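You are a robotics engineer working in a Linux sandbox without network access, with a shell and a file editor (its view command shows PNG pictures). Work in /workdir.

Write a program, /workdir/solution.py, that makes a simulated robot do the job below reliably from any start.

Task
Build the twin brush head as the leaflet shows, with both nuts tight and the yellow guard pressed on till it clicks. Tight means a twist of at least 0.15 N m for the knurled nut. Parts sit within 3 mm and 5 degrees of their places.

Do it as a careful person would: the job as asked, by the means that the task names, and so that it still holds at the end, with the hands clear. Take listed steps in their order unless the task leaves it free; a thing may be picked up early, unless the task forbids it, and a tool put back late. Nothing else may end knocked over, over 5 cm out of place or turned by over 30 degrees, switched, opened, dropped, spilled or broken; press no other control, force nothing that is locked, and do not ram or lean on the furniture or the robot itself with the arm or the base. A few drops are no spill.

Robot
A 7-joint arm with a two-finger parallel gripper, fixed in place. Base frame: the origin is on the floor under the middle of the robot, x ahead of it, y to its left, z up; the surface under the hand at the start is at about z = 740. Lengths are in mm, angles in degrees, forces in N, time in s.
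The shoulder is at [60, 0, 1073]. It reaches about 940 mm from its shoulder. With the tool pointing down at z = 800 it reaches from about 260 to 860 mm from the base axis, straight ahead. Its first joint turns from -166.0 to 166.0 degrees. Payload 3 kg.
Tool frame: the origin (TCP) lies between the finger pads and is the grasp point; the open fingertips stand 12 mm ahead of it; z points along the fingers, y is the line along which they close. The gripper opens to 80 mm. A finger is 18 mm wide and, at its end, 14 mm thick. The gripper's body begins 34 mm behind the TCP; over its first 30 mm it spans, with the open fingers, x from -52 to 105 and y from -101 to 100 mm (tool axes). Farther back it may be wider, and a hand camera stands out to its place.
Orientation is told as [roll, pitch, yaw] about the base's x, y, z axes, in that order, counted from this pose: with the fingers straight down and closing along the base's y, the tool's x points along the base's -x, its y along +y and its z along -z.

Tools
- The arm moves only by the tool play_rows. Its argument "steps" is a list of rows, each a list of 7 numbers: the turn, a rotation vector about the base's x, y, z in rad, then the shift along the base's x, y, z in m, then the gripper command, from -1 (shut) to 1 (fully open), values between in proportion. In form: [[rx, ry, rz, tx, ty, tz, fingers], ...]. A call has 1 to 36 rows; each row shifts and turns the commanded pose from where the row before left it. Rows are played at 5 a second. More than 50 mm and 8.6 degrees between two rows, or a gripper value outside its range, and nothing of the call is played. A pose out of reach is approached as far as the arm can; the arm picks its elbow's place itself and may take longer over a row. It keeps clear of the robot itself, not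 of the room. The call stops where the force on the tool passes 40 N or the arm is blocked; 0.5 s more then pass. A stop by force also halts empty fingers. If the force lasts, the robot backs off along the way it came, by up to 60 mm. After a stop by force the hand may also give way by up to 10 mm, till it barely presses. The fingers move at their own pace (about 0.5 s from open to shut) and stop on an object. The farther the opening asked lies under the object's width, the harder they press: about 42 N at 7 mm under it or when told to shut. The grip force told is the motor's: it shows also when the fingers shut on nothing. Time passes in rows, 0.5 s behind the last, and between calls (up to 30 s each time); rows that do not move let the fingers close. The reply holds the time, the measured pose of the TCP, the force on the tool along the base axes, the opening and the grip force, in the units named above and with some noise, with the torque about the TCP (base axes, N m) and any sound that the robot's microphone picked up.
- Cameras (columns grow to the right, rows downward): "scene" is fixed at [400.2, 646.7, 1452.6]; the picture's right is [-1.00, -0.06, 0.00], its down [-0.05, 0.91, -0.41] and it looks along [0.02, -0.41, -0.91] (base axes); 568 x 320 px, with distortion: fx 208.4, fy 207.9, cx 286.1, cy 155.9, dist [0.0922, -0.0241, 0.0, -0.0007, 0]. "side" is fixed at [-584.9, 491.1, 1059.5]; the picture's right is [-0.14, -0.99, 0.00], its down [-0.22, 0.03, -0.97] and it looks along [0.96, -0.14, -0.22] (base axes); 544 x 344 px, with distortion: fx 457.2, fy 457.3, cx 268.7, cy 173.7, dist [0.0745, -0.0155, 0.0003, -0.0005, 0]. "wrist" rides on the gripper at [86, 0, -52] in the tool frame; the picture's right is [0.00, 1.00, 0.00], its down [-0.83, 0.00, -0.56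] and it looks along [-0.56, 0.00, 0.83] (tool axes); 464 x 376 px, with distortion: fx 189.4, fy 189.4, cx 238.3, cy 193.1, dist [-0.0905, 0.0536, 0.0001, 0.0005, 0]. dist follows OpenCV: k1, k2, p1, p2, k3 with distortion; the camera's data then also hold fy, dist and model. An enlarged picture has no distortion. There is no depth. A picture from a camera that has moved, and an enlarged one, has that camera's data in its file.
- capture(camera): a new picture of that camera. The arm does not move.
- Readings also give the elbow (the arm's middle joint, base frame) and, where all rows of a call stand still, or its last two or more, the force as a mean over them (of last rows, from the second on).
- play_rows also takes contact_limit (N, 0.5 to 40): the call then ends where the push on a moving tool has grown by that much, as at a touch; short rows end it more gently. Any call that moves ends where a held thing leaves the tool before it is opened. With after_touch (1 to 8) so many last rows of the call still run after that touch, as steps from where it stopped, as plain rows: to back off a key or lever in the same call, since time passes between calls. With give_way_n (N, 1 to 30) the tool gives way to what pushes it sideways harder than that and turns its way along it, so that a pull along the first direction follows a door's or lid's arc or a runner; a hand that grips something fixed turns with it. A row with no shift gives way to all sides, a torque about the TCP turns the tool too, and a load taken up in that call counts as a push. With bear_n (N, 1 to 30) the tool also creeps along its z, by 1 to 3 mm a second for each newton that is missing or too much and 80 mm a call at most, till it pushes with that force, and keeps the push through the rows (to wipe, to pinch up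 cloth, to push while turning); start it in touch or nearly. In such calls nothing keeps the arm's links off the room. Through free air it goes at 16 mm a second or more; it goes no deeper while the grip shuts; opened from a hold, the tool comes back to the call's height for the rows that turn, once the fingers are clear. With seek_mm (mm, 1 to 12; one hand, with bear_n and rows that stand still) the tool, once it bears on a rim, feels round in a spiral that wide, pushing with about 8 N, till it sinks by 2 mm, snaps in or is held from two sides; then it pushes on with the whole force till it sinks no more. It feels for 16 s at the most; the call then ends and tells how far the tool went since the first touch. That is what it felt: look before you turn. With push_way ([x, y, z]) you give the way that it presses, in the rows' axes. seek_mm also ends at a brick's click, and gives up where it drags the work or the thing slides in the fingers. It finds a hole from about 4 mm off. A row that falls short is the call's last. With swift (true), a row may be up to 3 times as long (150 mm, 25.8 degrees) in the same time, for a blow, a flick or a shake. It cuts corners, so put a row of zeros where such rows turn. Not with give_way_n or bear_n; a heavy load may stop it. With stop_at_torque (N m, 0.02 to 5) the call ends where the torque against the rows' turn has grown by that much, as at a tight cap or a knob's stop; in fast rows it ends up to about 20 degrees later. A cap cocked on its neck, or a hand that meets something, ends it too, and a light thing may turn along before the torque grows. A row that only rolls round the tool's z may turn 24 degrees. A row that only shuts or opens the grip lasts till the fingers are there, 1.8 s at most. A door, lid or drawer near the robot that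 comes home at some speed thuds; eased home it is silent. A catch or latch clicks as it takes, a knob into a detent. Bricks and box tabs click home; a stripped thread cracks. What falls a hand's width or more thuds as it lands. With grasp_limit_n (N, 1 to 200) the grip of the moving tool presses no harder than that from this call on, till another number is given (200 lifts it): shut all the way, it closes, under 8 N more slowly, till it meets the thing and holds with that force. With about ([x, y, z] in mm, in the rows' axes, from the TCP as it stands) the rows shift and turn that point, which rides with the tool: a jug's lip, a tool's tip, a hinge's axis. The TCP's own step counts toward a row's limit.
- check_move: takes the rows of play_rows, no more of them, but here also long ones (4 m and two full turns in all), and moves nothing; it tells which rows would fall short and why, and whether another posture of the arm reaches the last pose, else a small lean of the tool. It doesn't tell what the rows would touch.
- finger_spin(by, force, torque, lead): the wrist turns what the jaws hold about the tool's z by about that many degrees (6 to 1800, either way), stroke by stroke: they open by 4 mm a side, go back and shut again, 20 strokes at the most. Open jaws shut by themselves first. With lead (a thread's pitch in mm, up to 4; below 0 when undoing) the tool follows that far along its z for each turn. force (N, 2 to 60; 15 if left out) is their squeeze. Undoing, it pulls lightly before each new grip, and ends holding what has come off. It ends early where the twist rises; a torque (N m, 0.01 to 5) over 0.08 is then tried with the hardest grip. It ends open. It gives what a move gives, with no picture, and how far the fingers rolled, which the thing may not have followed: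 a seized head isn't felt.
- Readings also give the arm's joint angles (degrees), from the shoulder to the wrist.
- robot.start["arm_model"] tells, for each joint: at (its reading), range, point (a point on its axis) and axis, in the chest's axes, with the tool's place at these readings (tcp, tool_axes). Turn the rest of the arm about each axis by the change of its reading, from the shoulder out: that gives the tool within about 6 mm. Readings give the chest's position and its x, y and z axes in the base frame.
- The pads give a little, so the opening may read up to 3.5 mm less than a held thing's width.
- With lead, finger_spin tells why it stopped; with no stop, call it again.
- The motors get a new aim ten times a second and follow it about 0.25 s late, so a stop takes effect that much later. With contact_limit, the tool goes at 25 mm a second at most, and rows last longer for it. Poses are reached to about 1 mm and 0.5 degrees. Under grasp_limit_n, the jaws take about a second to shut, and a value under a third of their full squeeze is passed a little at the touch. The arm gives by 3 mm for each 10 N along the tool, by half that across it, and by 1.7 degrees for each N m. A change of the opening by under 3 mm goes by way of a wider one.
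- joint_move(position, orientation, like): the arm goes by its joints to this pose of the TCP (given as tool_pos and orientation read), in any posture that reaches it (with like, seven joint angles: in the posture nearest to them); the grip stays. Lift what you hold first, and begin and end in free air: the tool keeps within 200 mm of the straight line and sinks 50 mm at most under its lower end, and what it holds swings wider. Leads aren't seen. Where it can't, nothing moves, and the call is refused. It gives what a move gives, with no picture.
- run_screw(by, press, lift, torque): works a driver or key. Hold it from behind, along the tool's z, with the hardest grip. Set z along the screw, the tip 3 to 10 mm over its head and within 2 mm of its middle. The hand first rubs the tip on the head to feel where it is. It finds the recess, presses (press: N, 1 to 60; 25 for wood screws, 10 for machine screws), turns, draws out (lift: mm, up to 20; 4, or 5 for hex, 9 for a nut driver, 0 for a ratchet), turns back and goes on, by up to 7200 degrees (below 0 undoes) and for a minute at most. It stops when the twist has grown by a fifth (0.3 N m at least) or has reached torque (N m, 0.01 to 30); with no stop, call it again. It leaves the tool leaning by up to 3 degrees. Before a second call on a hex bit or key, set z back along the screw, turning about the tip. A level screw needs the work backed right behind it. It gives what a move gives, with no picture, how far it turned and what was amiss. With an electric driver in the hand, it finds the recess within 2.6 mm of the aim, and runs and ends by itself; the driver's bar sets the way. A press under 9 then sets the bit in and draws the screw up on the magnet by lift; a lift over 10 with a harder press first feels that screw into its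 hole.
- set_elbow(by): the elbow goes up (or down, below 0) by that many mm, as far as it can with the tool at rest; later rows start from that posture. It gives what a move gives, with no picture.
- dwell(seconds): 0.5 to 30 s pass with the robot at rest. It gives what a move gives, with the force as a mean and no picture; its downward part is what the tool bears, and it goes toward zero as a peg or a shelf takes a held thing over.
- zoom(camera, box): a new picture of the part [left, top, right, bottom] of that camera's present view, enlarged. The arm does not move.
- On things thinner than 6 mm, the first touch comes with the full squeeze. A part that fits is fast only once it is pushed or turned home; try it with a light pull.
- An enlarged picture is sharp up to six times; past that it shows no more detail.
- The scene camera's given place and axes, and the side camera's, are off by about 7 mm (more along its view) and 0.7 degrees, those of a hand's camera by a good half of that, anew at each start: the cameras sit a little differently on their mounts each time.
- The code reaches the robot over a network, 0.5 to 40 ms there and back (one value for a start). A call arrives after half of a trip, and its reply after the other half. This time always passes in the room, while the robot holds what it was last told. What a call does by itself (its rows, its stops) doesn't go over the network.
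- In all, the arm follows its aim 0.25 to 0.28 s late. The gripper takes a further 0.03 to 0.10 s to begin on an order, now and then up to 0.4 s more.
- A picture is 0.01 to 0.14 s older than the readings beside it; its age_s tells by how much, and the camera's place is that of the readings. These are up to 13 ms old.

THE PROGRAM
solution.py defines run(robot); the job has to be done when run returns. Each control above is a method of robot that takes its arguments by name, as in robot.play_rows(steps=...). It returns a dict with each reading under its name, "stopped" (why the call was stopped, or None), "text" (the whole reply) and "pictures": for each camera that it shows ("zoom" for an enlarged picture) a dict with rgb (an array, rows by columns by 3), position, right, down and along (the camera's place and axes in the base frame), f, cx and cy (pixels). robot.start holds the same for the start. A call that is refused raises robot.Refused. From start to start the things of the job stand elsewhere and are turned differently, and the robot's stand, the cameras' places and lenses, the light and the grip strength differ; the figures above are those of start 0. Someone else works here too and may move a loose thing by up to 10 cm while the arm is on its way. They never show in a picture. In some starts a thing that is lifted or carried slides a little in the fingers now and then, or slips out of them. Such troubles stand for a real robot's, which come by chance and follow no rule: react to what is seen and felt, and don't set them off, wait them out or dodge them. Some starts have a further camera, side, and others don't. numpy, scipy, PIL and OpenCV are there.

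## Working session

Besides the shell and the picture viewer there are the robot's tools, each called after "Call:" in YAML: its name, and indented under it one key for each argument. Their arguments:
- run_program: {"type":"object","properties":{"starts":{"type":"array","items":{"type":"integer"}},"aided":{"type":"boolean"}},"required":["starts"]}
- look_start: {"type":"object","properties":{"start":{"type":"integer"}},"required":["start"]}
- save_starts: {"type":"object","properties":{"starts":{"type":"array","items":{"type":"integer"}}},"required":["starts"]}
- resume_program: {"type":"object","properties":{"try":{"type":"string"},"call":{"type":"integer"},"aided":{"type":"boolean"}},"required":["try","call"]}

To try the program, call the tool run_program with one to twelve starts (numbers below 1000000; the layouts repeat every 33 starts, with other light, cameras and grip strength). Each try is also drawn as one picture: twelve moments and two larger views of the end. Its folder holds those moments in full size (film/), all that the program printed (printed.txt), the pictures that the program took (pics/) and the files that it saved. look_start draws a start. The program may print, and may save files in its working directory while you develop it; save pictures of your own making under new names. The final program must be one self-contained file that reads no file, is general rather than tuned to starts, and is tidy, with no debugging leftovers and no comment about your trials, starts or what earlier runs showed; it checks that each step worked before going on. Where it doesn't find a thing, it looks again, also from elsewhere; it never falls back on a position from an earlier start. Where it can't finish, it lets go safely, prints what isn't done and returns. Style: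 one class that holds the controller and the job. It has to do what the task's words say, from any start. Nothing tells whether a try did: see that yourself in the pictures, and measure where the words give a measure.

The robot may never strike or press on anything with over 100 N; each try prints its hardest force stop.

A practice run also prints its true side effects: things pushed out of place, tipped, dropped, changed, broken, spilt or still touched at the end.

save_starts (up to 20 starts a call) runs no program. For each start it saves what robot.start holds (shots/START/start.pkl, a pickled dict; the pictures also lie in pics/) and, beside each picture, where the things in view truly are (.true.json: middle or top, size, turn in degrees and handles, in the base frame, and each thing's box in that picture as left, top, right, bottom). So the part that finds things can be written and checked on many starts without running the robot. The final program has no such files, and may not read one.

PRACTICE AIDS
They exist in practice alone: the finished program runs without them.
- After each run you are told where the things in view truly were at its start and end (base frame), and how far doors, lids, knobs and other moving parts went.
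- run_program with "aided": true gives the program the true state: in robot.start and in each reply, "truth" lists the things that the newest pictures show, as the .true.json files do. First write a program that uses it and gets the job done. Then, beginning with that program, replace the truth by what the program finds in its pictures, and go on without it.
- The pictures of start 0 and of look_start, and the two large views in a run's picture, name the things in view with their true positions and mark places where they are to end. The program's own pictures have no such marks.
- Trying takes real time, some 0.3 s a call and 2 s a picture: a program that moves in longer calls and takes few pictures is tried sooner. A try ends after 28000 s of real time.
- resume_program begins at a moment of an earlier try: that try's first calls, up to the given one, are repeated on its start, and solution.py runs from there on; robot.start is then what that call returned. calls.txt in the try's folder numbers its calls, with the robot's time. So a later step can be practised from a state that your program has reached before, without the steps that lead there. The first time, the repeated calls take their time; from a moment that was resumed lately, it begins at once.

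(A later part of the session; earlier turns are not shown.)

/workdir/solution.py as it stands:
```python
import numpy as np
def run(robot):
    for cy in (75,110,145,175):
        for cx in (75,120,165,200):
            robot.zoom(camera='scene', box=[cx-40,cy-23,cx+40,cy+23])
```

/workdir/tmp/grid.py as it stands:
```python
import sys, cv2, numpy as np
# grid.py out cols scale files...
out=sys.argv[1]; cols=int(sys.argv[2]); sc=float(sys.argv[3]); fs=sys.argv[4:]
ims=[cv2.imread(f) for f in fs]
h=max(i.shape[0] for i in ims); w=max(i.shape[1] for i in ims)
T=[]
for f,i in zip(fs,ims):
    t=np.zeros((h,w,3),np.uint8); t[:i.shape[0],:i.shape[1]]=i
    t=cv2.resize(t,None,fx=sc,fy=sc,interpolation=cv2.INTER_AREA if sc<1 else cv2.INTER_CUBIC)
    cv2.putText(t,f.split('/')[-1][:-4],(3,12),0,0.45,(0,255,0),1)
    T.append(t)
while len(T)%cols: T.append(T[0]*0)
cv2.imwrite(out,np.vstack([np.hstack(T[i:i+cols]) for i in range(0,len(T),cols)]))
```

View /workdir/tmp/a.png

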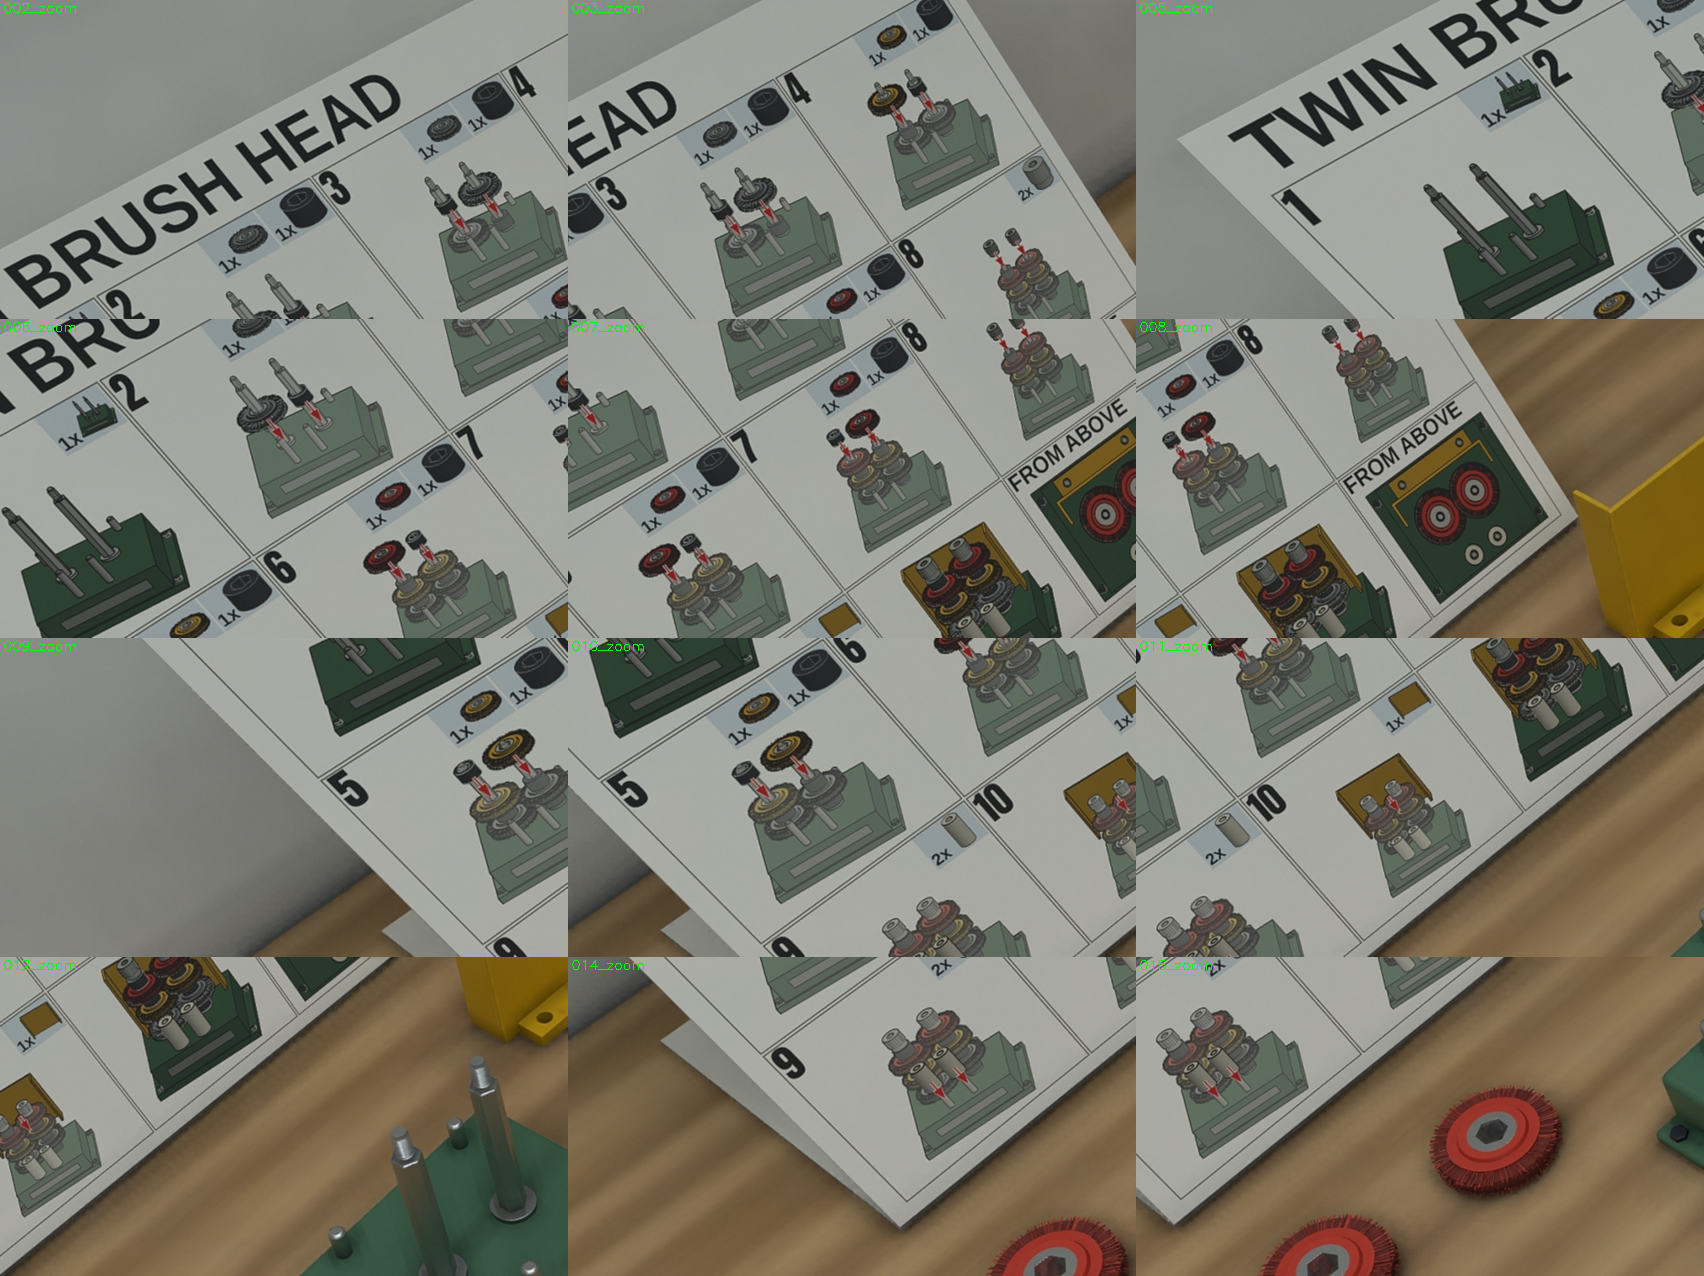

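```bash
cd /workdir; cat > tmp/lib0.py <<'E'
import numpy as np, cv2, pickle
from scipy.spatial.transform import Rotation as Rot
R0=np.diag([-1.,1,-1])
def rot_of(o): return Rot.from_euler('xyz',o,degrees=True).as_matrix()@R0
class B:
    def __init__(s,robot):
        s.r=robot; s.last=robot.start; s.g=1.0 if robot.start['finger_gap']>70 else -1.0; s.log=[]
    @property
    def p(s): return np.array(s.last['tool_pos'],float)
    @property
    def R(s): return rot_of(s.last['orientation'])
    def show(s,tag=''):
        l=s.last
        print(tag,'t',l['time'],'p',l['tool_pos'],'o',l['orientation'],'F',l['force'],'M',l['moment'],'gap',l['finger_gap'],l['grip_force'],'J',l.get('joint angles'),'STOP' if l['stopped'] else '',l['stopped'] or '')
    def rows(s,rows,**k):
        s.last=s.r.play_rows(steps=[[float(x) for x in r] for r in rows],**k); return s.last
    def go(s,p,o=None,g=None,step=40,astep=8,hold=0,**k):
        if g is not None: s.g=g
        d=np.array(p,float)-s.p
        rv=np.zeros(3) if o is None else Rot.from_matrix(rot_of(o)@s.R.T).as_rotvec()
        n=max(1,int(np.ceil(max(np.linalg.norm(d)/step,np.degrees(np.linalg.norm(rv))/astep))))
        rows=[[*(rv/n),*(d/n/1000),s.g]]*n+[[0]*6+[s.g]]*hold
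        while rows:
            s.rows(rows[:36],**k); rows=rows[36:]
            if s.last['stopped']: break
        return s.last
    def pic(s,cam='wrist',box=None,tag=''):
        r=s.r.capture(camera=cam) if box is None else s.r.zoom(camera=cam,box=[float(b) for b in box])
        p=list(r['pictures'].values())[0]
        s.log.append(dict(p,tag=tag,tool_pos=s.last['tool_pos'],orientation=s.last['orientation'],truth=r.get('truth')))
        return p
    def save(s): pickle.dump(s.log,open('log.pkl','wb'))
E
cat tmp/lib0.py > solution.py; cat >> solution.py <<'E'
def run(robot):
    b=B(robot); b.show()
    r=b.go([345,500,1000],[0,0,55]); b.show(); print(r['text']); print(r.keys(), r['pictures'].keys())
    r=robot.capture(camera='wrist'); print(r['text'], r.keys())
    r=robot.zoom(camera='wrist',box=[100,50,300,250]); print(r['text'], r.keys())
    for yaw in (55,115,175,-5,-65):
        b.go([345,500,930],[0,0,(yaw+b.last['orientation'][2])/2 if abs(yaw-b.last['orientation'][2])>170 else yaw]);
        b.go([345,500,930],[0,0,yaw]); b.show()
        b.pic(); b.pic(box=[158,40,318,170])
    b.pic('side',box=[100,20,300,250])
    b.save()
E
```

```text
(no output)
```

Call:
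run_program:
  starts: [0]
  aided: true

```text
start 0: the program ran to its end; ended at 19 s after 24 calls; force stops 0; side effects: none; picture: runs/004_start0/film.png
truly, at the start (base frame, mm): steel wire wheel middle [23.0, 580.0, 747.0], turned -136.0 degrees; spacer collar middle [429.0, 182.0, 747.0], turned -4.0 degrees; steel wire wheel middle [224.0, 395.0, 747.0], turned 24.0 degrees; spacer collar middle [348.0, 198.0, 747.0], turned -101.0 degrees; brass wire wheel middle [115.0, 681.0, 747.0], turned -138.0 degrees; spacer collar middle [438.0, 250.0, 747.0], turned -146.0 degrees; brass wire wheel middle [185.0, 632.0, 747.0], turned -20.0 degrees; spacer collar middle [343.0, 293.0, 747.0], turned -55.0 degrees; red nylon wheel middle [248.0, 730.0, 747.0], turned -158.0 degrees; spacer collar middle [345.0, 641.0, 747.0], turned -31.0 degrees; red nylon wheel middle [87.0, 519.0, 747.0], turned -81.0 degrees; spacer collar middle [488.0, 527.0, 747.0], turned -72.0 degrees; guide roller middle [539.0, 152.0, 760.0], turned -11.0 degrees; guide roller middle [295.0, 268.0, 760.0], turned -34.0 degrees; knurled nut middle [648.0, 341.0, 750.0], turned 88.0 degrees; knurled nut middle [215.0, 500.0, 750.0], turned 135.0 degrees
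truly, at the end (base frame, mm): steel wire wheel middle [23.0, 580.0, 747.0], turned -136.0 degrees; spacer collar middle [429.0, 182.0, 747.0], turned -4.0 degrees; steel wire wheel middle [224.0, 395.0, 747.0], turned 24.0 degrees; spacer collar middle [348.0, 198.0, 747.0], turned -101.0 degrees; brass wire wheel middle [115.0, 681.0, 747.0], turned -138.0 degrees; spacer collar middle [438.0, 250.0, 747.0], turned -146.0 degrees; brass wire wheel middle [185.0, 632.0, 747.0], turned -20.0 degrees; spacer collar middle [343.0, 293.0, 747.0], turned -55.0 degrees; red nylon wheel middle [248.0, 730.0, 747.0], turned -158.0 degrees; spacer collar middle [345.0, 641.0, 747.0], turned -31.0 degrees; red nylon wheel middle [87.0, 519.0, 747.0], turned -81.0 degrees; spacer collar middle [488.0, 527.0, 747.0], turned -72.0 degrees; guide roller middle [539.0, 152.0, 760.0], turned -11.0 degrees; guide roller middle [295.0, 268.0, 760.0], turned -34.0 degrees; knurled nut middle [648.0, 341.0, 750.0], turned 88.0 degrees; knurled nut middle [215.0, 500.0, 750.0], turned 135.0 degrees
 t 0.0 p [476.9, 150.4, 1022.7] o [0.0, 0.0, 0.0] F [0.7, 0.3, 0.7] M [0.0, 0.01, -0.02] gap 80.1 0.1 J [19.5, -14.4, 0.3, 142.2, 0.1, 52.2, 19.8]  
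 t 2.8 p [344.3, 500.3, 998.1] o [-0.2, 0.0, 55.0] F [0.4, 0.3, 0.0] M [0.02, 0.03, 0.01] gap 80.1 0.0 J [40.0, 9.8, 21.1, 118.0, -4.6, 52.9, 8.6]  
time: 2.8
tool_pos: [344.3, 500.3, 998.1]
orientation: [-0.2, 0.0, 55.0]
force: [0.4, 0.3, 0.0]
moment: [0.02, 0.03, 0.01]
finger_gap: 80.1
grip_force: 0.0
joint angles: [40.0, 9.8, 21.1, 118.0, -4.6, 52.9, 8.6]
elbow: [137.3, 107.5, 1370.9]
joints allow a turn about the tool's z of: [110.0, -220.0]
chest position: [0.0, 0.3, 1073.0]
chest axes: [[1.0, 0.0001, 0.0], [-0.0001, 1.0, 0.0], [0.0, 0.0, 1.0]]
dict_keys(['stopped', 'text', 'time', 'tool_pos', 'orientation', 'force', 'moment', 'finger_gap', 'grip_force', 'joint angles', 'elbow', "joints allow a turn about the tool's z of", 'chest position', 'chest axes', 'truth', 'pictures']) dict_keys([])
taken dict_keys(['stopped', 'text', 'taken', 'truth', 'pictures'])
1.83 times; it has an f, cx and cy of its own dict_keys(['stopped', 'text', '1.83 times; it has an f, cx and cy of its own', 'truth', 'pictures'])
 t 4.6 p [345.6, 499.4, 929.4] o [-0.1, 0.2, 54.9] F [-0.3, 0.6, -0.5] M [-0.03, -0.05, -0.03] gap 80.1 0.0 J [40.6, 16.1, 20.1, 120.9, -8.0, 44.4, 10.9]  
 t 7.5 p [345.2, 499.5, 929.9] o [0.2, 0.0, 115.0] F [0.0, 0.3, -0.1] M [0.03, 0.03, -0.05] gap 80.1 0.2 J [32.5, 17.2, 28.5, 120.8, -11.4, 44.8, -47.0]  
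 t 10.3 p [345.2, 499.0, 930.7] o [-0.1, 0.0, 174.8] F [-0.2, 0.3, 0.0] M [-0.01, -0.02, 0.0] gap 80.1 0.1 J [25.6, 18.2, 35.6, 120.9, -14.8, 45.0, -104.4]  
 t 16.2 p [344.6, 500.6, 930.0] o [0.1, 0.2, -5.3] F [0.6, -0.1, -0.1] M [0.01, 0.03, 0.01] gap 80.1 0.0 J [48.3, 15.5, 12.3, 120.9, -4.3, 44.0, 68.6]  
 t 19.1 p [345.1, 499.7, 930.3] o [-0.2, -0.1, -64.8] F [0.5, 0.7, 0.2] M [0.01, 0.02, -0.01] gap 80.1 0.0 J [82.5, 16.4, -22.8, 120.7, 9.0, 44.8, 118.9]
```

```bash
cd /workdir; P=runs/004_start0/pics; ls $P/*.png; python3 tmp/grid.py tmp/a.png 4 1 $(ls $P/*.png | grep -v 000_ | tail -12)
```

```text
runs/004_start0/pics/000_scene.png
runs/004_start0/pics/000_side.png
runs/004_start0/pics/000_wrist.png
runs/004_start0/pics/002_wrist.png
runs/004_start0/pics/003_zoom.png
runs/004_start0/pics/006_wrist.png
runs/004_start0/pics/007_zoom.png
runs/004_start0/pics/011_wrist.png
runs/004_start0/pics/012_zoom.png
runs/004_start0/pics/015_wrist.png
runs/004_start0/pics/016_zoom.png
runs/004_start0/pics/020_wrist.png
runs/004_start0/pics/021_zoom.png
runs/004_start0/pics/025_wrist.png
runs/004_start0/pics/026_zoom.png
runs/004_start0/pics/027_zoom.png
```

View /workdir/tmp/a.png

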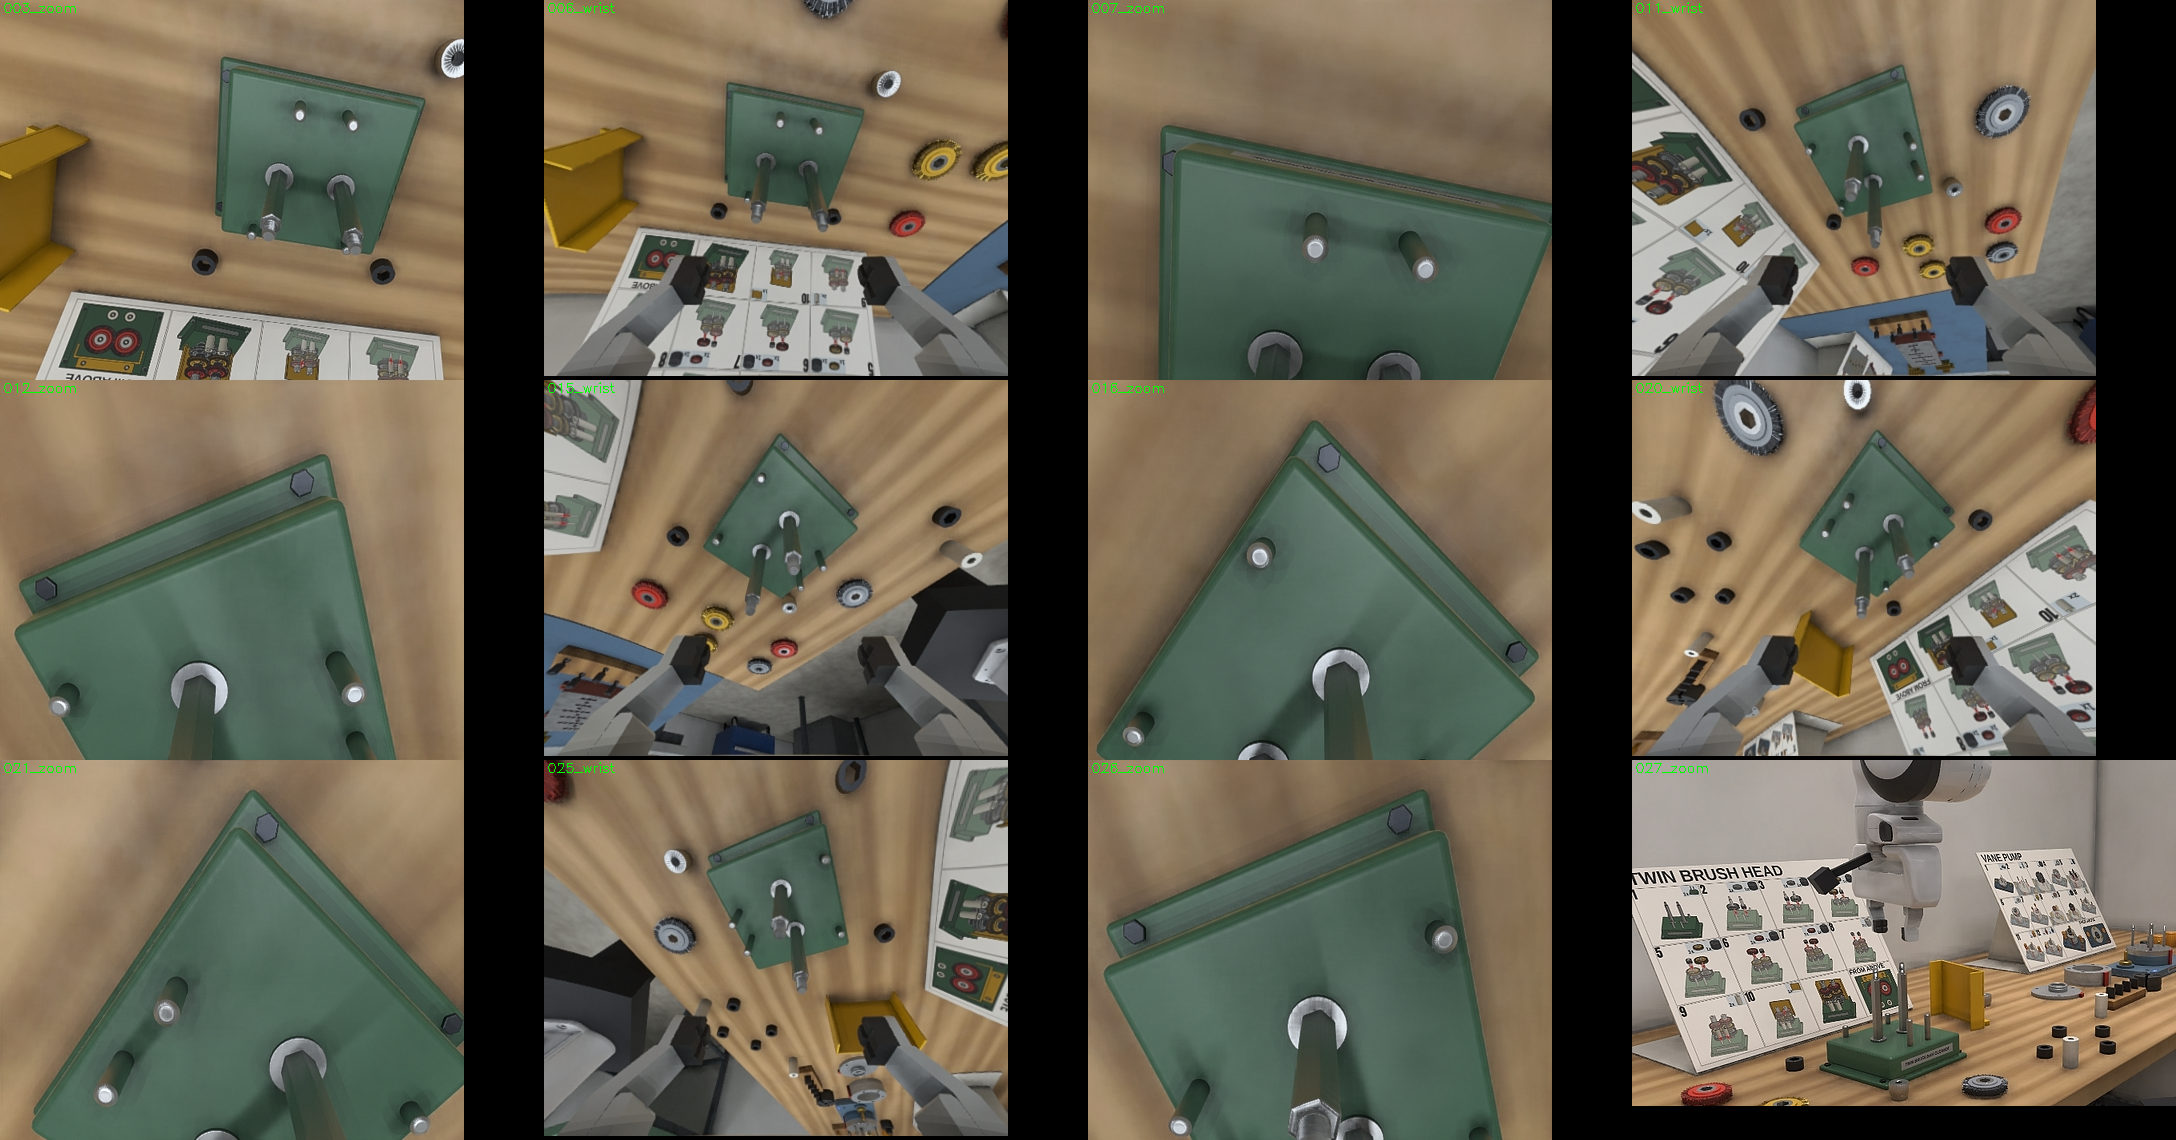

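```bash
cd /workdir; ls runs/004_start0; cat runs/004_start0/pics/007_zoom.json; echo; cat runs/004_start0/pics/006_wrist.json; echo; python3 - <<'E'
import json,glob,numpy as np
for s in range(20):
    T={}
    for f in glob.glob(f'shots/{s}/pics/*.true.json'):
        for t in json.load(open(f))['things']: T[tuple(t['centre'])]=t
    P=np.array(list(T)); r=np.hypot(P[:,0]-60,P[:,1]); a=np.degrees(np.arctan2(P[:,1],P[:,0]-60))
    D=np.linalg.norm(P[:,None,:2]-P[None,:,:2],axis=2)+np.eye(len(P))*1e3
    print(s,len(T),set(t['foot_top_z'][0] for t in T.values()),set((t['name'][:8],tuple(t['size'])) for t in T.values() if s==0 or t['tilt']), 'r',r.min().round(),r.max().round(),'a',a.min().round(),a.max().round(),'mind',D.min().round())
E
cat tmp/lib0.py > solution.py; cat >> solution.py <<'E'
def proj(p,X):
    d=np.array(X,float)-p['position']; z=d@p['along']
    return np.array([p['cx']+p['f']*(d@p['right'])/z,p['cy']+p['f']*(d@p['down'])/z]),z
def zoomat(b,X,rad,tag=''):
    R=b.R; c=b.p+R@np.array([86,0,-52.])
    p=dict(position=c,right=R@[0,1,0],down=R@[-.827,0,-.562],along=R@[-.562,0,.827],f=189.4,cx=238.3,cy=193.1)
    u,z=proj(p,X); h=max(rad*189.4/z,31); 
    box=[max(0,u[0]-h),max(0,u[1]-h),min(464,u[0]+h),min(376,u[1]+h)]
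    return b.pic(box=box,tag=tag)
def run(robot):
    b=B(robot)
    C=np.array([340,505,830])
    b.go([345,500,1000],[0,0,45])
    for yaw,pitch,back,z in ((45,0,0,940),(45,0,-86,940),(135,0,0,940),(-45,0,0,940),(45,0,60,915),(0,0,0,915),(90,0,0,915)):
        d=np.array([np.cos(np.radians(yaw)),np.sin(np.radians(yaw)),0])
        b.go([*(C-d*back)[:2],z],[0,pitch,yaw],hold=2); b.show()
        zoomat(b,C-[0,0,20],95,'base')
        zoomat(b,C+[0,0,40],38,'tops')
        if back==60:
            b.pic('side',box=[120,20,300,250]); b.pic('scene',box=[230,130,380,250])
    b.go([345,500,960],[0,0,45])
    for X,rad in (([215,500,755],20),([224,395,750],36),([343,293,750],18),([295,268,765],28)):
        X=np.array(X)
        for back,z in ((0,830),(-86,830)):
            d=np.array([np.cos(np.radians(45)),np.sin(np.radians(45)),0])
            if X[0]==215: d=np.array([0,1,0.]); o=90
            else: o=45
            b.go([*(X-d*back)[:2],900],[0,0,o]); b.go([*(X-d*back)[:2],z+20],[0,0,o],hold=2)
            zoomat(b,X,rad)
            b.go([*(X-d*back)[:2],930])
    G=np.array([545,375,790])
    for yaw in (-45,15,75,135):
        b.go([G[0],G[1],960],[0,0,yaw],hold=2)
        zoomat(b,G,85,'guard')
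    b.save()
E
```

```text
calls.txt
film
film.png
log.pkl
pics
printed.txt
solution.py
{"position": [296.1, 428.5, 982.5], "right": [-0.8199, 0.5726, -0.0013], "down": [0.4737, 0.6794, 0.5603], "along": [0.3218, 0.4588, -0.8282], "f": 528.3, "cx": 233.0, "cy": 444.4, "age_s": 0.121}
{"position": [296.1, 428.6, 982.5], "right": [-0.8198, 0.5727, -0.0013], "down": [0.4737, 0.6793, 0.5605], "along": [0.3218, 0.4589, -0.8281], "f": 189.4, "cx": 238.3, "cy": 193.1, "fy": 189.4, "dist": [-0.0905, 0.0536, 0.0001, 0.0005, 0], "model": "radial", "age_s": 0.101}
0 16 {740.0} {('spacer c', (24.0, 24.0, 14.0)), ('red nylo', (57.0, 58.0, 14.0)), ('knurled ', (24.0, 24.0, 21.0)), ('brass wi', (57.0, 58.0, 14.0)), ('guide ro', (22.0, 22.0, 40.0)), ('steel wi', (57.0, 58.0, 14.0))} r 349.0 754.0 a 18.0 94.0 mind 54.0
1 16 {740.0} set() r 419.0 864.0 a 8.0 84.0 mind 45.0
2 16 {740.0} set() r 354.0 757.0 a 13.0 88.0 mind 58.0
3 16 {740.0} set() r 351.0 873.0 a 32.0 88.0 mind 49.0
4 16 {740.0} set() r 252.0 850.0 a -7.0 66.0 mind 81.0
5 16 {740.0} set() r 393.0 735.0 a -27.0 46.0 mind 75.0
6 16 {740.0} set() r 321.0 749.0 a -83.0 -3.0 mind 43.0
7 16 {740.0} set() r 400.0 780.0 a -74.0 -1.0 mind 61.0
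8 16 {740.0} set() r 412.0 848.0 a 23.0 87.0 mind 52.0
9 16 {740.0} set() r 334.0 781.0 a 6.0 89.0 mind 55.0
10 16 {740.0} set() r 254.0 768.0 a -63.0 27.0 mind 63.0
11 16 {740.0} set() r 403.0 813.0 a -24.0 43.0 mind 61.0
12 16 {740.0} set() r 332.0 699.0 a -16.0 55.0 mind 58.0
13 16 {740.0} set() r 452.0 788.0 a 24.0 87.0 mind 53.0
14 16 {740.0} set() r 352.0 802.0 a 13.0 93.0 mind 71.0
15 16 {740.0} set() r 375.0 783.0 a 6.0 80.0 mind 47.0
16 16 {740.0} set() r 425.0 802.0 a -65.0 -4.0 mind 58.0
17 16 {740.0} set() r 448.0 844.0 a 15.0 89.0 mind 65.0
18 16 {740.0} set() r 426.0 823.0 a 7.0 80.0 mind 54.0
19 16 {740.0} set() r 381.0 790.0 a -16.0 53.0 mind 65.0
```

Call:
run_program:
  starts: [0]

```text
start 0: the program ran to its end; ended at 40 s after 65 calls; force stops 0; side effects: none; picture: runs/005_start0/film.png
truly, at the start (base frame, mm): steel wire wheel middle [23.0, 580.0, 747.0], turned -136.0 degrees; spacer collar middle [429.0, 182.0, 747.0], turned -4.0 degrees; steel wire wheel middle [224.0, 395.0, 747.0], turned 24.0 degrees; spacer collar middle [348.0, 198.0, 747.0], turned -101.0 degrees; brass wire wheel middle [115.0, 681.0, 747.0], turned -138.0 degrees; spacer collar middle [438.0, 250.0, 747.0], turned -146.0 degrees; brass wire wheel middle [185.0, 632.0, 747.0], turned -20.0 degrees; spacer collar middle [343.0, 293.0, 747.0], turned -55.0 degrees; red nylon wheel middle [248.0, 730.0, 747.0], turned -158.0 degrees; spacer collar middle [345.0, 641.0, 747.0], turned -31.0 degrees; red nylon wheel middle [87.0, 519.0, 747.0], turned -81.0 degrees; spacer collar middle [488.0, 527.0, 747.0], turned -72.0 degrees; guide roller middle [539.0, 152.0, 760.0], turned -11.0 degrees; guide roller middle [295.0, 268.0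, 760.0], turned -34.0 degrees; knurled nut middle [648.0, 341.0, 750.0], turned 88.0 degrees; knurled nut middle [215.0, 500.0, 750.0], turned 135.0 degrees
truly, at the end (base frame, mm): steel wire wheel middle [23.0, 580.0, 747.0], turned -136.0 degrees; spacer collar middle [429.0, 182.0, 747.0], turned -4.0 degrees; steel wire wheel middle [224.0, 395.0, 747.0], turned 24.0 degrees; spacer collar middle [348.0, 198.0, 747.0], turned -101.0 degrees; brass wire wheel middle [115.0, 681.0, 747.0], turned -138.0 degrees; spacer collar middle [438.0, 250.0, 747.0], turned -146.0 degrees; brass wire wheel middle [185.0, 632.0, 747.0], turned -20.0 degrees; spacer collar middle [343.0, 293.0, 747.0], turned -55.0 degrees; red nylon wheel middle [248.0, 730.0, 747.0], turned -158.0 degrees; spacer collar middle [345.0, 641.0, 747.0], turned -31.0 degrees; red nylon wheel middle [87.0, 519.0, 747.0], turned -81.0 degrees; spacer collar middle [488.0, 527.0, 747.0], turned -72.0 degrees; guide roller middle [539.0, 152.0, 760.0], turned -11.0 degrees; guide roller middle [295.0, 268.0, 760.0], turned -34.0 degrees; knurled nut middle [648.0, 341.0, 750.0], turned 88.0 degrees; knurled nut middle [215.0, 500.0, 750.0], turned 135.0 degrees
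 t 3.9 p [339.8, 505.7, 940.1] o [0.3, 0.1, 44.9] F [-0.4, 0.4, 0.0] M [-0.02, 0.05, 0.0] gap 80.1 0.1 J [40.5, 15.5, 21.1, 120.1, -7.3, 45.7, 21.1]  
 t 5.4 p [400.3, 565.0, 940.5] o [-0.1, 0.1, 44.9] F [-0.6, -1.2, -0.8] M [-0.01, -0.02, 0.02] gap 80.1 0.0 J [42.4, 28.4, 18.8, 100.4, -11.2, 53.2, 20.9]  
 t 8.7 p [340.9, 505.4, 940.9] o [0.2, -0.4, 135.1] F [-0.4, 0.6, -1.2] M [0.0, -0.01, 0.03] gap 80.1 0.2 J [25.8, 17.8, 36.2, 119.7, -13.8, 46.7, -64.8]  
 t 14.8 p [338.5, 504.5, 941.5] o [-0.1, -0.1, -45.8] F [0.7, 0.0, 0.9] M [-0.01, 0.0, -0.01] gap 80.1 0.0 J [-6.9, 98.6, 103.9, 113.9, -92.3, 106.2, -208.6]  
 t 15.5 p [338.2, 504.6, 941.4] o [-0.1, -0.1, -45.7] F [0.1, 0.8, 0.2] M [0.03, -0.01, 0.02] gap 80.1 0.0 J [-6.9, 98.6, 103.9, 113.9, -92.3, 106.2, -208.6]  
 t 16.3 p [337.3, 504.5, 941.6] o [-0.1, -0.1, -45.7] F [-0.2, -0.4, 0.0] M [0.01, 0.02, 0.0] gap 80.1 0.0 J [-6.9, 98.5, 103.9, 114.1, -92.2, 106.2, -208.4]  
 t 17.0 p [336.1, 504.3, 941.6] o [-0.1, -0.1, -45.2] F [-0.1, -0.6, -0.4] M [-0.02, 0.0, -0.03] gap 80.1 0.0 J [-6.9, 98.5, 103.8, 114.2, -92.2, 106.1, -208.8]
```

```bash
cd /workdir; python3 - <<'E'
import json,glob,numpy as np,pickle
for s in range(20):
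    T={}
    d=pickle.load(open(f'shots/{s}/start.pkl','rb'))
    for f in glob.glob(f'shots/{s}/pics/*.true.json'):
        for t in json.load(open(f))['things']: T[tuple(t['centre'])]=t
    L=sorted([(round(float(np.hypot(c[0]-60,c[1]))),t['name'][:10],c[:2]) for c,t in T.items()])
    print(s,d['chest position'],d['arm_model']['point'][0],L[0][:2],[l for l in L if l[0]>780])
E
P=runs/005_start0/pics; ls $P/*.png | tr '\n' ' '; python3 tmp/grid.py tmp/a.png 3 1.3 $(ls $P/*.png | grep -v 000_ | head -6)
```

```text
0 [0.0, 0.2, 1073.0] [60.0, 0.0, 0.0] (349, 'spacer col') []
1 [0.0, -0.0, 1073.0] [60.0, 0.0, 0.0] (419, 'knurled nu') [(807, 'brass wire', (278.0, 777.0)), (864, 'spacer col', (805.0, 437.0))]
2 [-0.1, 0.2, 1072.7] [60.0, 0.0, 0.0] (354, 'guide roll') []
3 [-0.2, -0.0, 1072.9] [60.0, 0.0, 0.0] (351, 'red nylon ') [(809, 'spacer col', (744.0, 432.0)), (873, 'knurled nu', (633.0, 658.0))]
4 [-0.1, 0.1, 1073.1] [60.0, 0.0, 0.0] (252, 'spacer col') [(850, 'brass wire', (634.0, 627.0))]
5 [-0.2, -0.0, 1072.9] [60.0, 0.0, 0.0] (393, 'spacer col') []
6 [0.0, 0.1, 1073.0] [60.0, 0.0, 0.0] (321, 'spacer col') []
7 [-0.1, -0.2, 1073.0] [60.0, 0.0, 0.0] (400, 'spacer col') []
8 [0.0, -0.1, 1073.0] [60.0, 0.0, 0.0] (412, 'knurled nu') [(783, 'red nylon ', (378.0, 716.0)), (817, 'red nylon ', (129.0, 814.0)), (848, 'steel wire', (272.0, 821.0))]
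9 [-0.1, -0.0, 1073.1] [60.0, 0.0, 0.0] (334, 'spacer col') [(781, 'guide roll', (789.0, 280.0))]
10 [-0.2, 0.0, 1072.9] [60.0, 0.0, 0.0] (254, 'spacer col') []
11 [-0.1, 0.2, 1073.0] [60.0, 0.0, 0.0] (403, 'guide roll') [(813, 'steel wire', (766.0, 404.0))]
12 [0.0, 0.1, 1073.1] [60.0, 0.0, 0.0] (332, 'guide roll') []
13 [-0.1, 0.2, 1073.0] [60.0, 0.0, 0.0] (452, 'spacer col') [(786, 'brass wire', (117.0, 784.0)), (788, 'red nylon ', (546.0, 620.0))]
14 [0.1, 0.0, 1073.1] [60.0, 0.0, 0.0] (352, 'spacer col') [(802, 'steel wire', (195.0, 791.0))]
15 [-0.1, 0.2, 1073.0] [60.0, 0.0, 0.0] (375, 'spacer col') [(783, 'brass wire', (254.0, 759.0))]
16 [-0.0, 0.1, 1073.0] [60.0, 0.0, 0.0] (425, 'knurled nu') [(785, 'spacer col', (753.0, -369.0)), (802, 'brass wire', (837.0, -197.0))]
17 [-0.1, -0.1, 1073.0] [60.0, 0.0, 0.0] (448, 'spacer col') [(785, 'steel wire', (396.0, 709.0)), (815, 'red nylon ', (337.0, 766.0)), (844, 'brass wire', (213.0, 830.0))]
18 [-0.1, 0.0, 1073.0] [60.0, 0.0, 0.0] (426, 'spacer col') [(784, 'spacer col', (725.0, 416.0)), (823, 'brass wire', (385.0, 756.0))]
19 [-0.0, -0.0, 1073.0] [60.0, 0.0, 0.0] (381, 'spacer col') [(790, 'steel wire', (661.0, 513.0))]
runs/005_start0/pics/000_scene.png runs/005_start0/pics/000_side.png runs/005_start0/pics/000_wrist.png runs/005_start0/pics/003_zoom.png runs/005_start0/pics/004_zoom.png runs/005_start0/pics/007_zoom.png runs/005_start0/pics/008_zoom.png runs/005_start0/pics/010_zoom.png runs/005_start0/pics/011_zoom.png runs/005_start0/pics/014_zoom.png runs/005_start0/pics/015_zoom.png runs/005_start0/pics/017_zoom.png runs/005_start0/pics/018_zoom.png runs/005_start0/pics/019_zoom.png runs/005_start0/pics/020_zoom.png runs/005_start0/pics/022_zoom.png runs/005_start0/pics/023_zoom.png runs/005_start0/pics/025_zoom.png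 runs/005_start0/pics/026_zoom.png runs/005_start0/pics/030_zoom.png runs/005_start0/pics/035_zoom.png runs/005_start0/pics/039_zoom.png runs/005_start0/pics/044_zoom.png runs/005_start0/pics/048_zoom.png runs/005_start0/pics/053_zoom.png runs/005_start0/pics/057_zoom.png runs/005_start0/pics/061_zoom.png runs/005_start0/pics/065_zoom.png runs/005_start0/pics/067_zoom.png runs/005_start0/pics/069_zoom.png runs/005_start0/pics/071_zoom.png 
```

View /workdir/tmp/a.png

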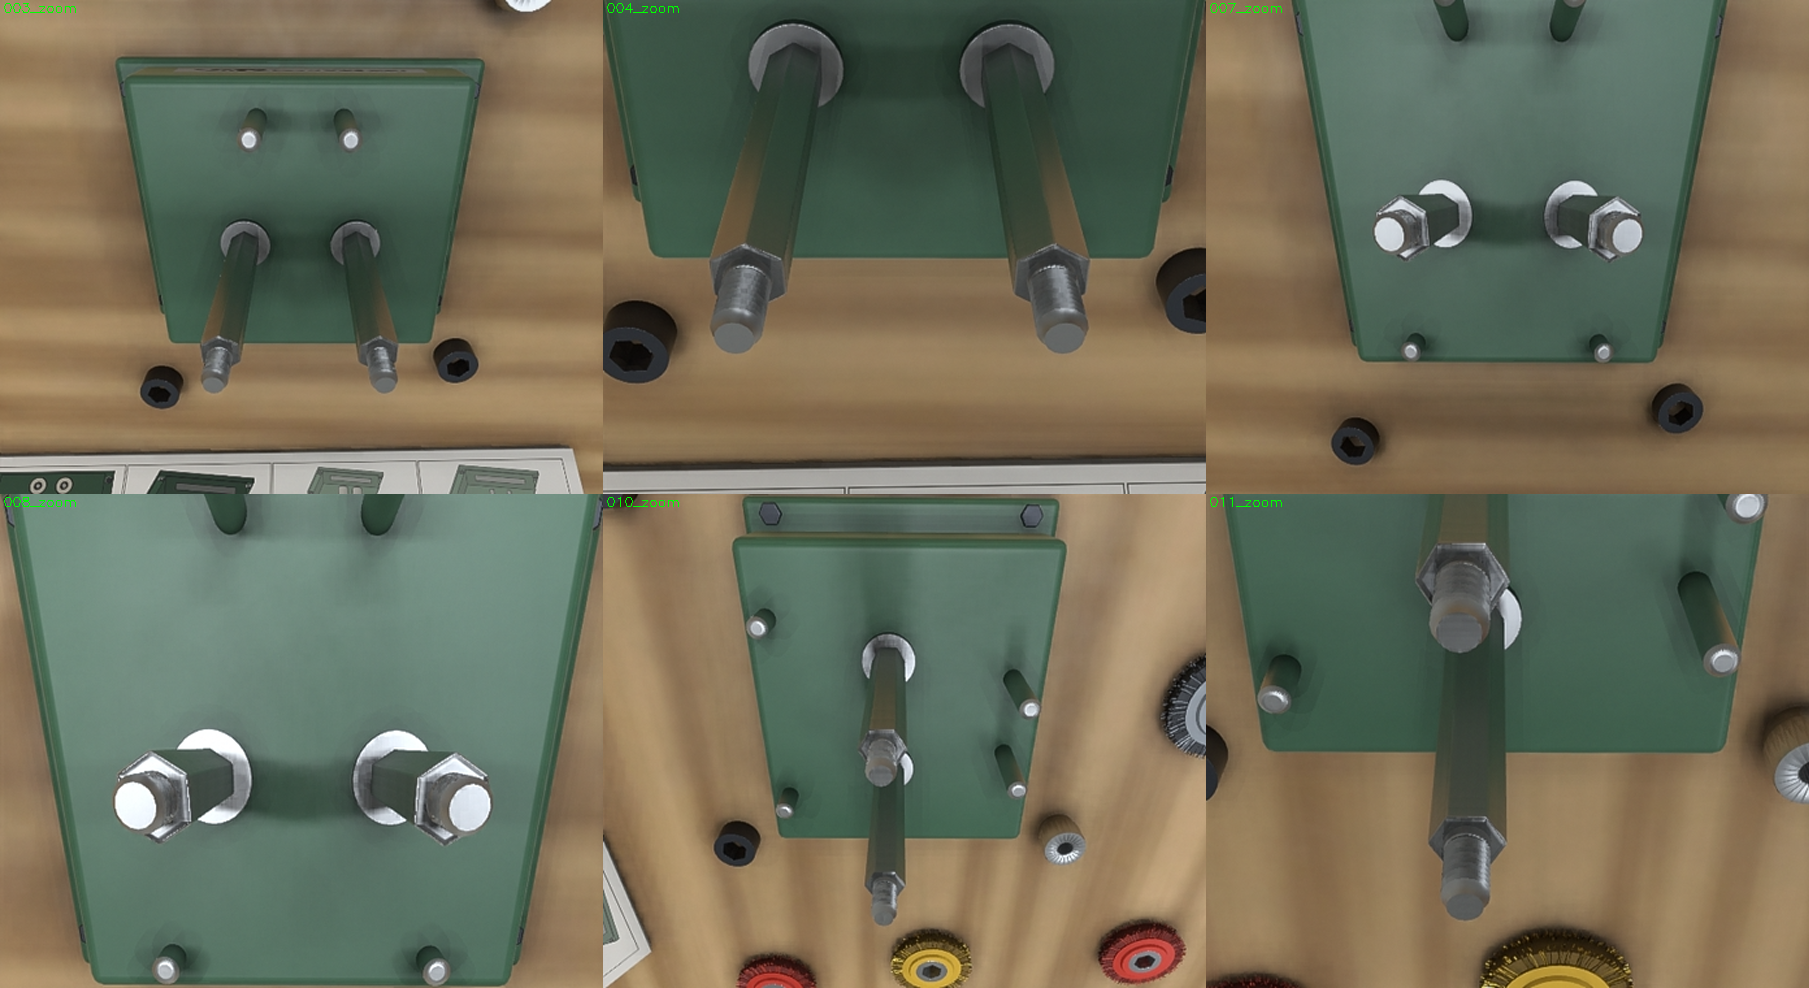

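```bash
cd /workdir; cat tmp/lib0.py > solution.py; cat >> solution.py <<'E'
def proj(p,X):
    d=np.array(X,float)-p['position']; z=d@p['along']
    return np.array([p['cx']+p['f']*(d@p['right'])/z,p['cy']+p['f']*(d@p['down'])/z]),z
def zoomat(b,X,rad,tag=''):
    R=b.R; c=b.p+R@np.array([86,0,-52.])
    p=dict(position=c,right=R@[0,1,0],down=R@[-.827,0,-.562],along=R@[-.562,0,.827],f=189.4,cx=238.3,cy=193.1)
    u,z=proj(p,X); h=max(rad*189.4/z,31); 
    box=[max(0,u[0]-h),max(0,u[1]-h),min(464,u[0]+h),min(376,u[1]+h)]
    return b.pic(box=box,tag=tag)
def run(robot):
    b=B(robot)
    C=np.array([340,505,830])
    b.go([345,500,1000],[0,0,45]); b.show()
    for k in range(3): b.rows([[0]*6+[1]]); b.show('zero')
    for k in range(4): b.go([345,500,1000],[0,0,45]); b.show('corr')
    for k in range(4): b.rows([[0,0,0,.0003,0,0,1]]); b.show('x.3')
    for k in range(3): b.rows([[0,0,0,0,0,-.0003,1]]); b.show('z.3')
    for yaw,pitch,back,z in ((45,0,0,940),(45,0,-86,940),(135,0,0,940),(200,0,0,940),(135,0,0,940),(45,0,60,915),(0,0,0,915),(90,0,0,915),(45,25,0,950),(45,-25,0,950)):
        d=np.array([np.cos(np.radians(yaw)),np.sin(np.radians(yaw)),0])
        b.go([*(C-d*back)[:2],z],[0,pitch,yaw],hold=2); b.show()
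        zoomat(b,C-[0,0,20],95,'base')
        if back==60:
            b.pic('side',box=[120,20,300,250]); b.pic('scene',box=[230,130,380,250])
    b.go([345,500,960],[0,0,45])
    for X,rad in (([215,500,755],20),([224,395,750],36),([343,293,750],18),([295,268,765],28)):
        X=np.array(X)
        for back,z in ((0,830),(-86,830)):
            d=np.array([np.cos(np.radians(45)),np.sin(np.radians(45)),0])
            if X[0]==215: d=np.array([0,1,0.]); o=90
            else: o=45
            b.go([*(X-d*back)[:2],930],[0,0,o]); b.go([*(X-d*back)[:2],z+20+30*(back!=0)],[0,0,o],hold=2)
            zoomat(b,X,rad)
            b.go([*(X-d*back)[:2],930])
    G=np.array([545,375,790])
    for yaw in (-45,15,75,135):
        b.go([G[0],G[1],960],[0,0,yaw],hold=2)
        zoomat(b,G,85,'guard')
    b.go([400,300,900],[0,0,80]);b.pic('side',box=[200,20,380,250])
    b.go([400,300,900],[0,0,170]);b.pic('side',box=[200,20,380,250])
    b.go([500,0,900],[0,0,180]); b.show()
    for tilt in (0,10,20,30,35,40,45):
      for r in range(780,900,10):
        d=(np.array([60+r,0,756])-b.p)/1000
        rv=Rot.from_matrix(Rot.from_euler('y',-tilt,degrees=True).as_matrix()@rot_of([0,0,180])@b.R.T).as_rotvec()
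        t=robot.check_move(steps=[[*map(float,rv),*map(float,d),1]])
        if 'short' in t['text'] and 'no row' not in t['text'].lower() or r==780: print(tilt,r,t['text'], list(t))
        if r>780 and 'short' in t['text']: break
    b.save()
E
```

```text
(no output)
```

Call:
run_program:
  starts: [0]
  aided: true

```text
start 0: the program ran to its end; ended at 87 s after 150 calls; force stops 0; side effects: none; picture: runs/006_start0/film.png
truly, at the start (base frame, mm): steel wire wheel middle [23.0, 580.0, 747.0], turned -136.0 degrees; spacer collar middle [429.0, 182.0, 747.0], turned -4.0 degrees; steel wire wheel middle [224.0, 395.0, 747.0], turned 24.0 degrees; spacer collar middle [348.0, 198.0, 747.0], turned -101.0 degrees; brass wire wheel middle [115.0, 681.0, 747.0], turned -138.0 degrees; spacer collar middle [438.0, 250.0, 747.0], turned -146.0 degrees; brass wire wheel middle [185.0, 632.0, 747.0], turned -20.0 degrees; spacer collar middle [343.0, 293.0, 747.0], turned -55.0 degrees; red nylon wheel middle [248.0, 730.0, 747.0], turned -158.0 degrees; spacer collar middle [345.0, 641.0, 747.0], turned -31.0 degrees; red nylon wheel middle [87.0, 519.0, 747.0], turned -81.0 degrees; spacer collar middle [488.0, 527.0, 747.0], turned -72.0 degrees; guide roller middle [539.0, 152.0, 760.0], turned -11.0 degrees; guide roller middle [295.0, 268.0, 760.0], turned -34.0 degrees; knurled nut middle [648.0, 341.0, 750.0], turned 88.0 degrees; knurled nut middle [215.0, 500.0, 750.0], turned 135.0 degrees
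truly, at the end (base frame, mm): steel wire wheel middle [23.0, 580.0, 747.0], turned -136.0 degrees; spacer collar middle [429.0, 182.0, 747.0], turned -4.0 degrees; steel wire wheel middle [224.0, 395.0, 747.0], turned 24.0 degrees; spacer collar middle [348.0, 198.0, 747.0], turned -101.0 degrees; brass wire wheel middle [115.0, 681.0, 747.0], turned -138.0 degrees; spacer collar middle [438.0, 250.0, 747.0], turned -146.0 degrees; brass wire wheel middle [185.0, 632.0, 747.0], turned -20.0 degrees; spacer collar middle [343.0, 293.0, 747.0], turned -55.0 degrees; red nylon wheel middle [248.0, 730.0, 747.0], turned -158.0 degrees; spacer collar middle [345.0, 641.0, 747.0], turned -31.0 degrees; red nylon wheel middle [87.0, 519.0, 747.0], turned -81.0 degrees; spacer collar middle [488.0, 527.0, 747.0], turned -72.0 degrees; guide roller middle [539.0, 152.0, 760.0], turned -11.0 degrees; guide roller middle [295.0, 268.0, 760.0], turned -34.0 degrees; knurled nut middle [648.0, 341.0, 750.0], turned 88.0 degrees; knurled nut middle [215.0, 500.0, 750.0], turned 135.0 degrees
19.3]  
 t 37.8 p [340.7, 505.6, 950.5] o [0.0, -24.8, 45.1] F [0.6, -0.1, 0.1] M [0.01, -0.01, -0.01] gap 80.1 0.1 J [41.6, 9.2, 17.1, 134.9, -34.3, 14.3, 44.5]  
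 t 86.9 p [497.6, -1.7, 899.9] o [-0.2, -0.1, 179.8] F [0.1, -0.1, -0.2] M [0.01, 0.02, 0.0] gap 80.1 0.1 J [-17.6, -0.9, 17.4, 149.2, 1.0, 31.8, -180.8]  
0 780 every row is in reach ['stopped', 'text', 'every row is in reach', 'truth', 'pictures']
0 810 would fall short: row 1 (row 1: the arm is stretched; short by 13.0 mm and 0.0 degrees; no clear posture reaches the last pose from here; it does with the tool turned by [0.0, -30.0, 0.0] degrees about the base axes) ['stopped', 'text', 'would fall short', 'truth', 'pictures']
10 780 every row is in reach ['stopped', 'text', 'every row is in reach', 'truth', 'pictures']
10 840 would fall short: row 1 (row 1: the arm is stretched; short by 11.0 mm and 0.0 degrees; no clear posture reaches the last pose from here) ['stopped', 'text', 'would fall short', 'truth', 'pictures']
20 780 every row is in reach ['stopped', 'text', 'every row is in reach', 'truth', 'pictures']
20 860 would fall short: row 1 (row 1: the arm is stretched; short by 5.0 mm and 0.0 degrees; no clear posture reaches the last pose from here) ['stopped', 'text', 'would fall short', 'truth', 'pictures']
30 780 every row is in reach ['stopped', 'text', 'every row is in reach', 'truth', 'pictures']
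30 880 would fall short: row 1 (row 1: the arm is stretched; short by 7.0 mm and 0.0 degrees; no clear posture reaches the last pose from here) ['stopped', 'text', 'would fall short', 'truth', 'pictures']
35 780 every row is in reach ['stopped', 'text', 'every row is in reach', 'truth', 'pictures']
35 890 would fall short: row 1 (row 1: the arm is stretched; short by 10.0 mm and 1.0 degrees; no clear posture reaches the last pose from here) ['stopped', 'text', 'would fall short', 'truth', 'pictures']
40 780 every row is in reach ['stopped', 'text', 'every row is in reach', 'truth', 'pictures']
40 890 would fall short: row 1 (row 1: the arm is stretched; short by 5.0 mm and 0.0 degrees; no clear posture reaches the last pose from here) ['stopped', 'text', 'would fall short', 'truth', 'pictures']
45 780 every row is in reach ['stopped', 'text', 'every row is in reach', 'truth', 'pictures']
45 890 would fall short: row 1 (row 1: the arm is stretched; short by 3.0 mm and 0.0 degrees; no clear posture reaches the last pose from here) ['stopped', 'text', 'would fall short', 'truth', 'pictures']
```

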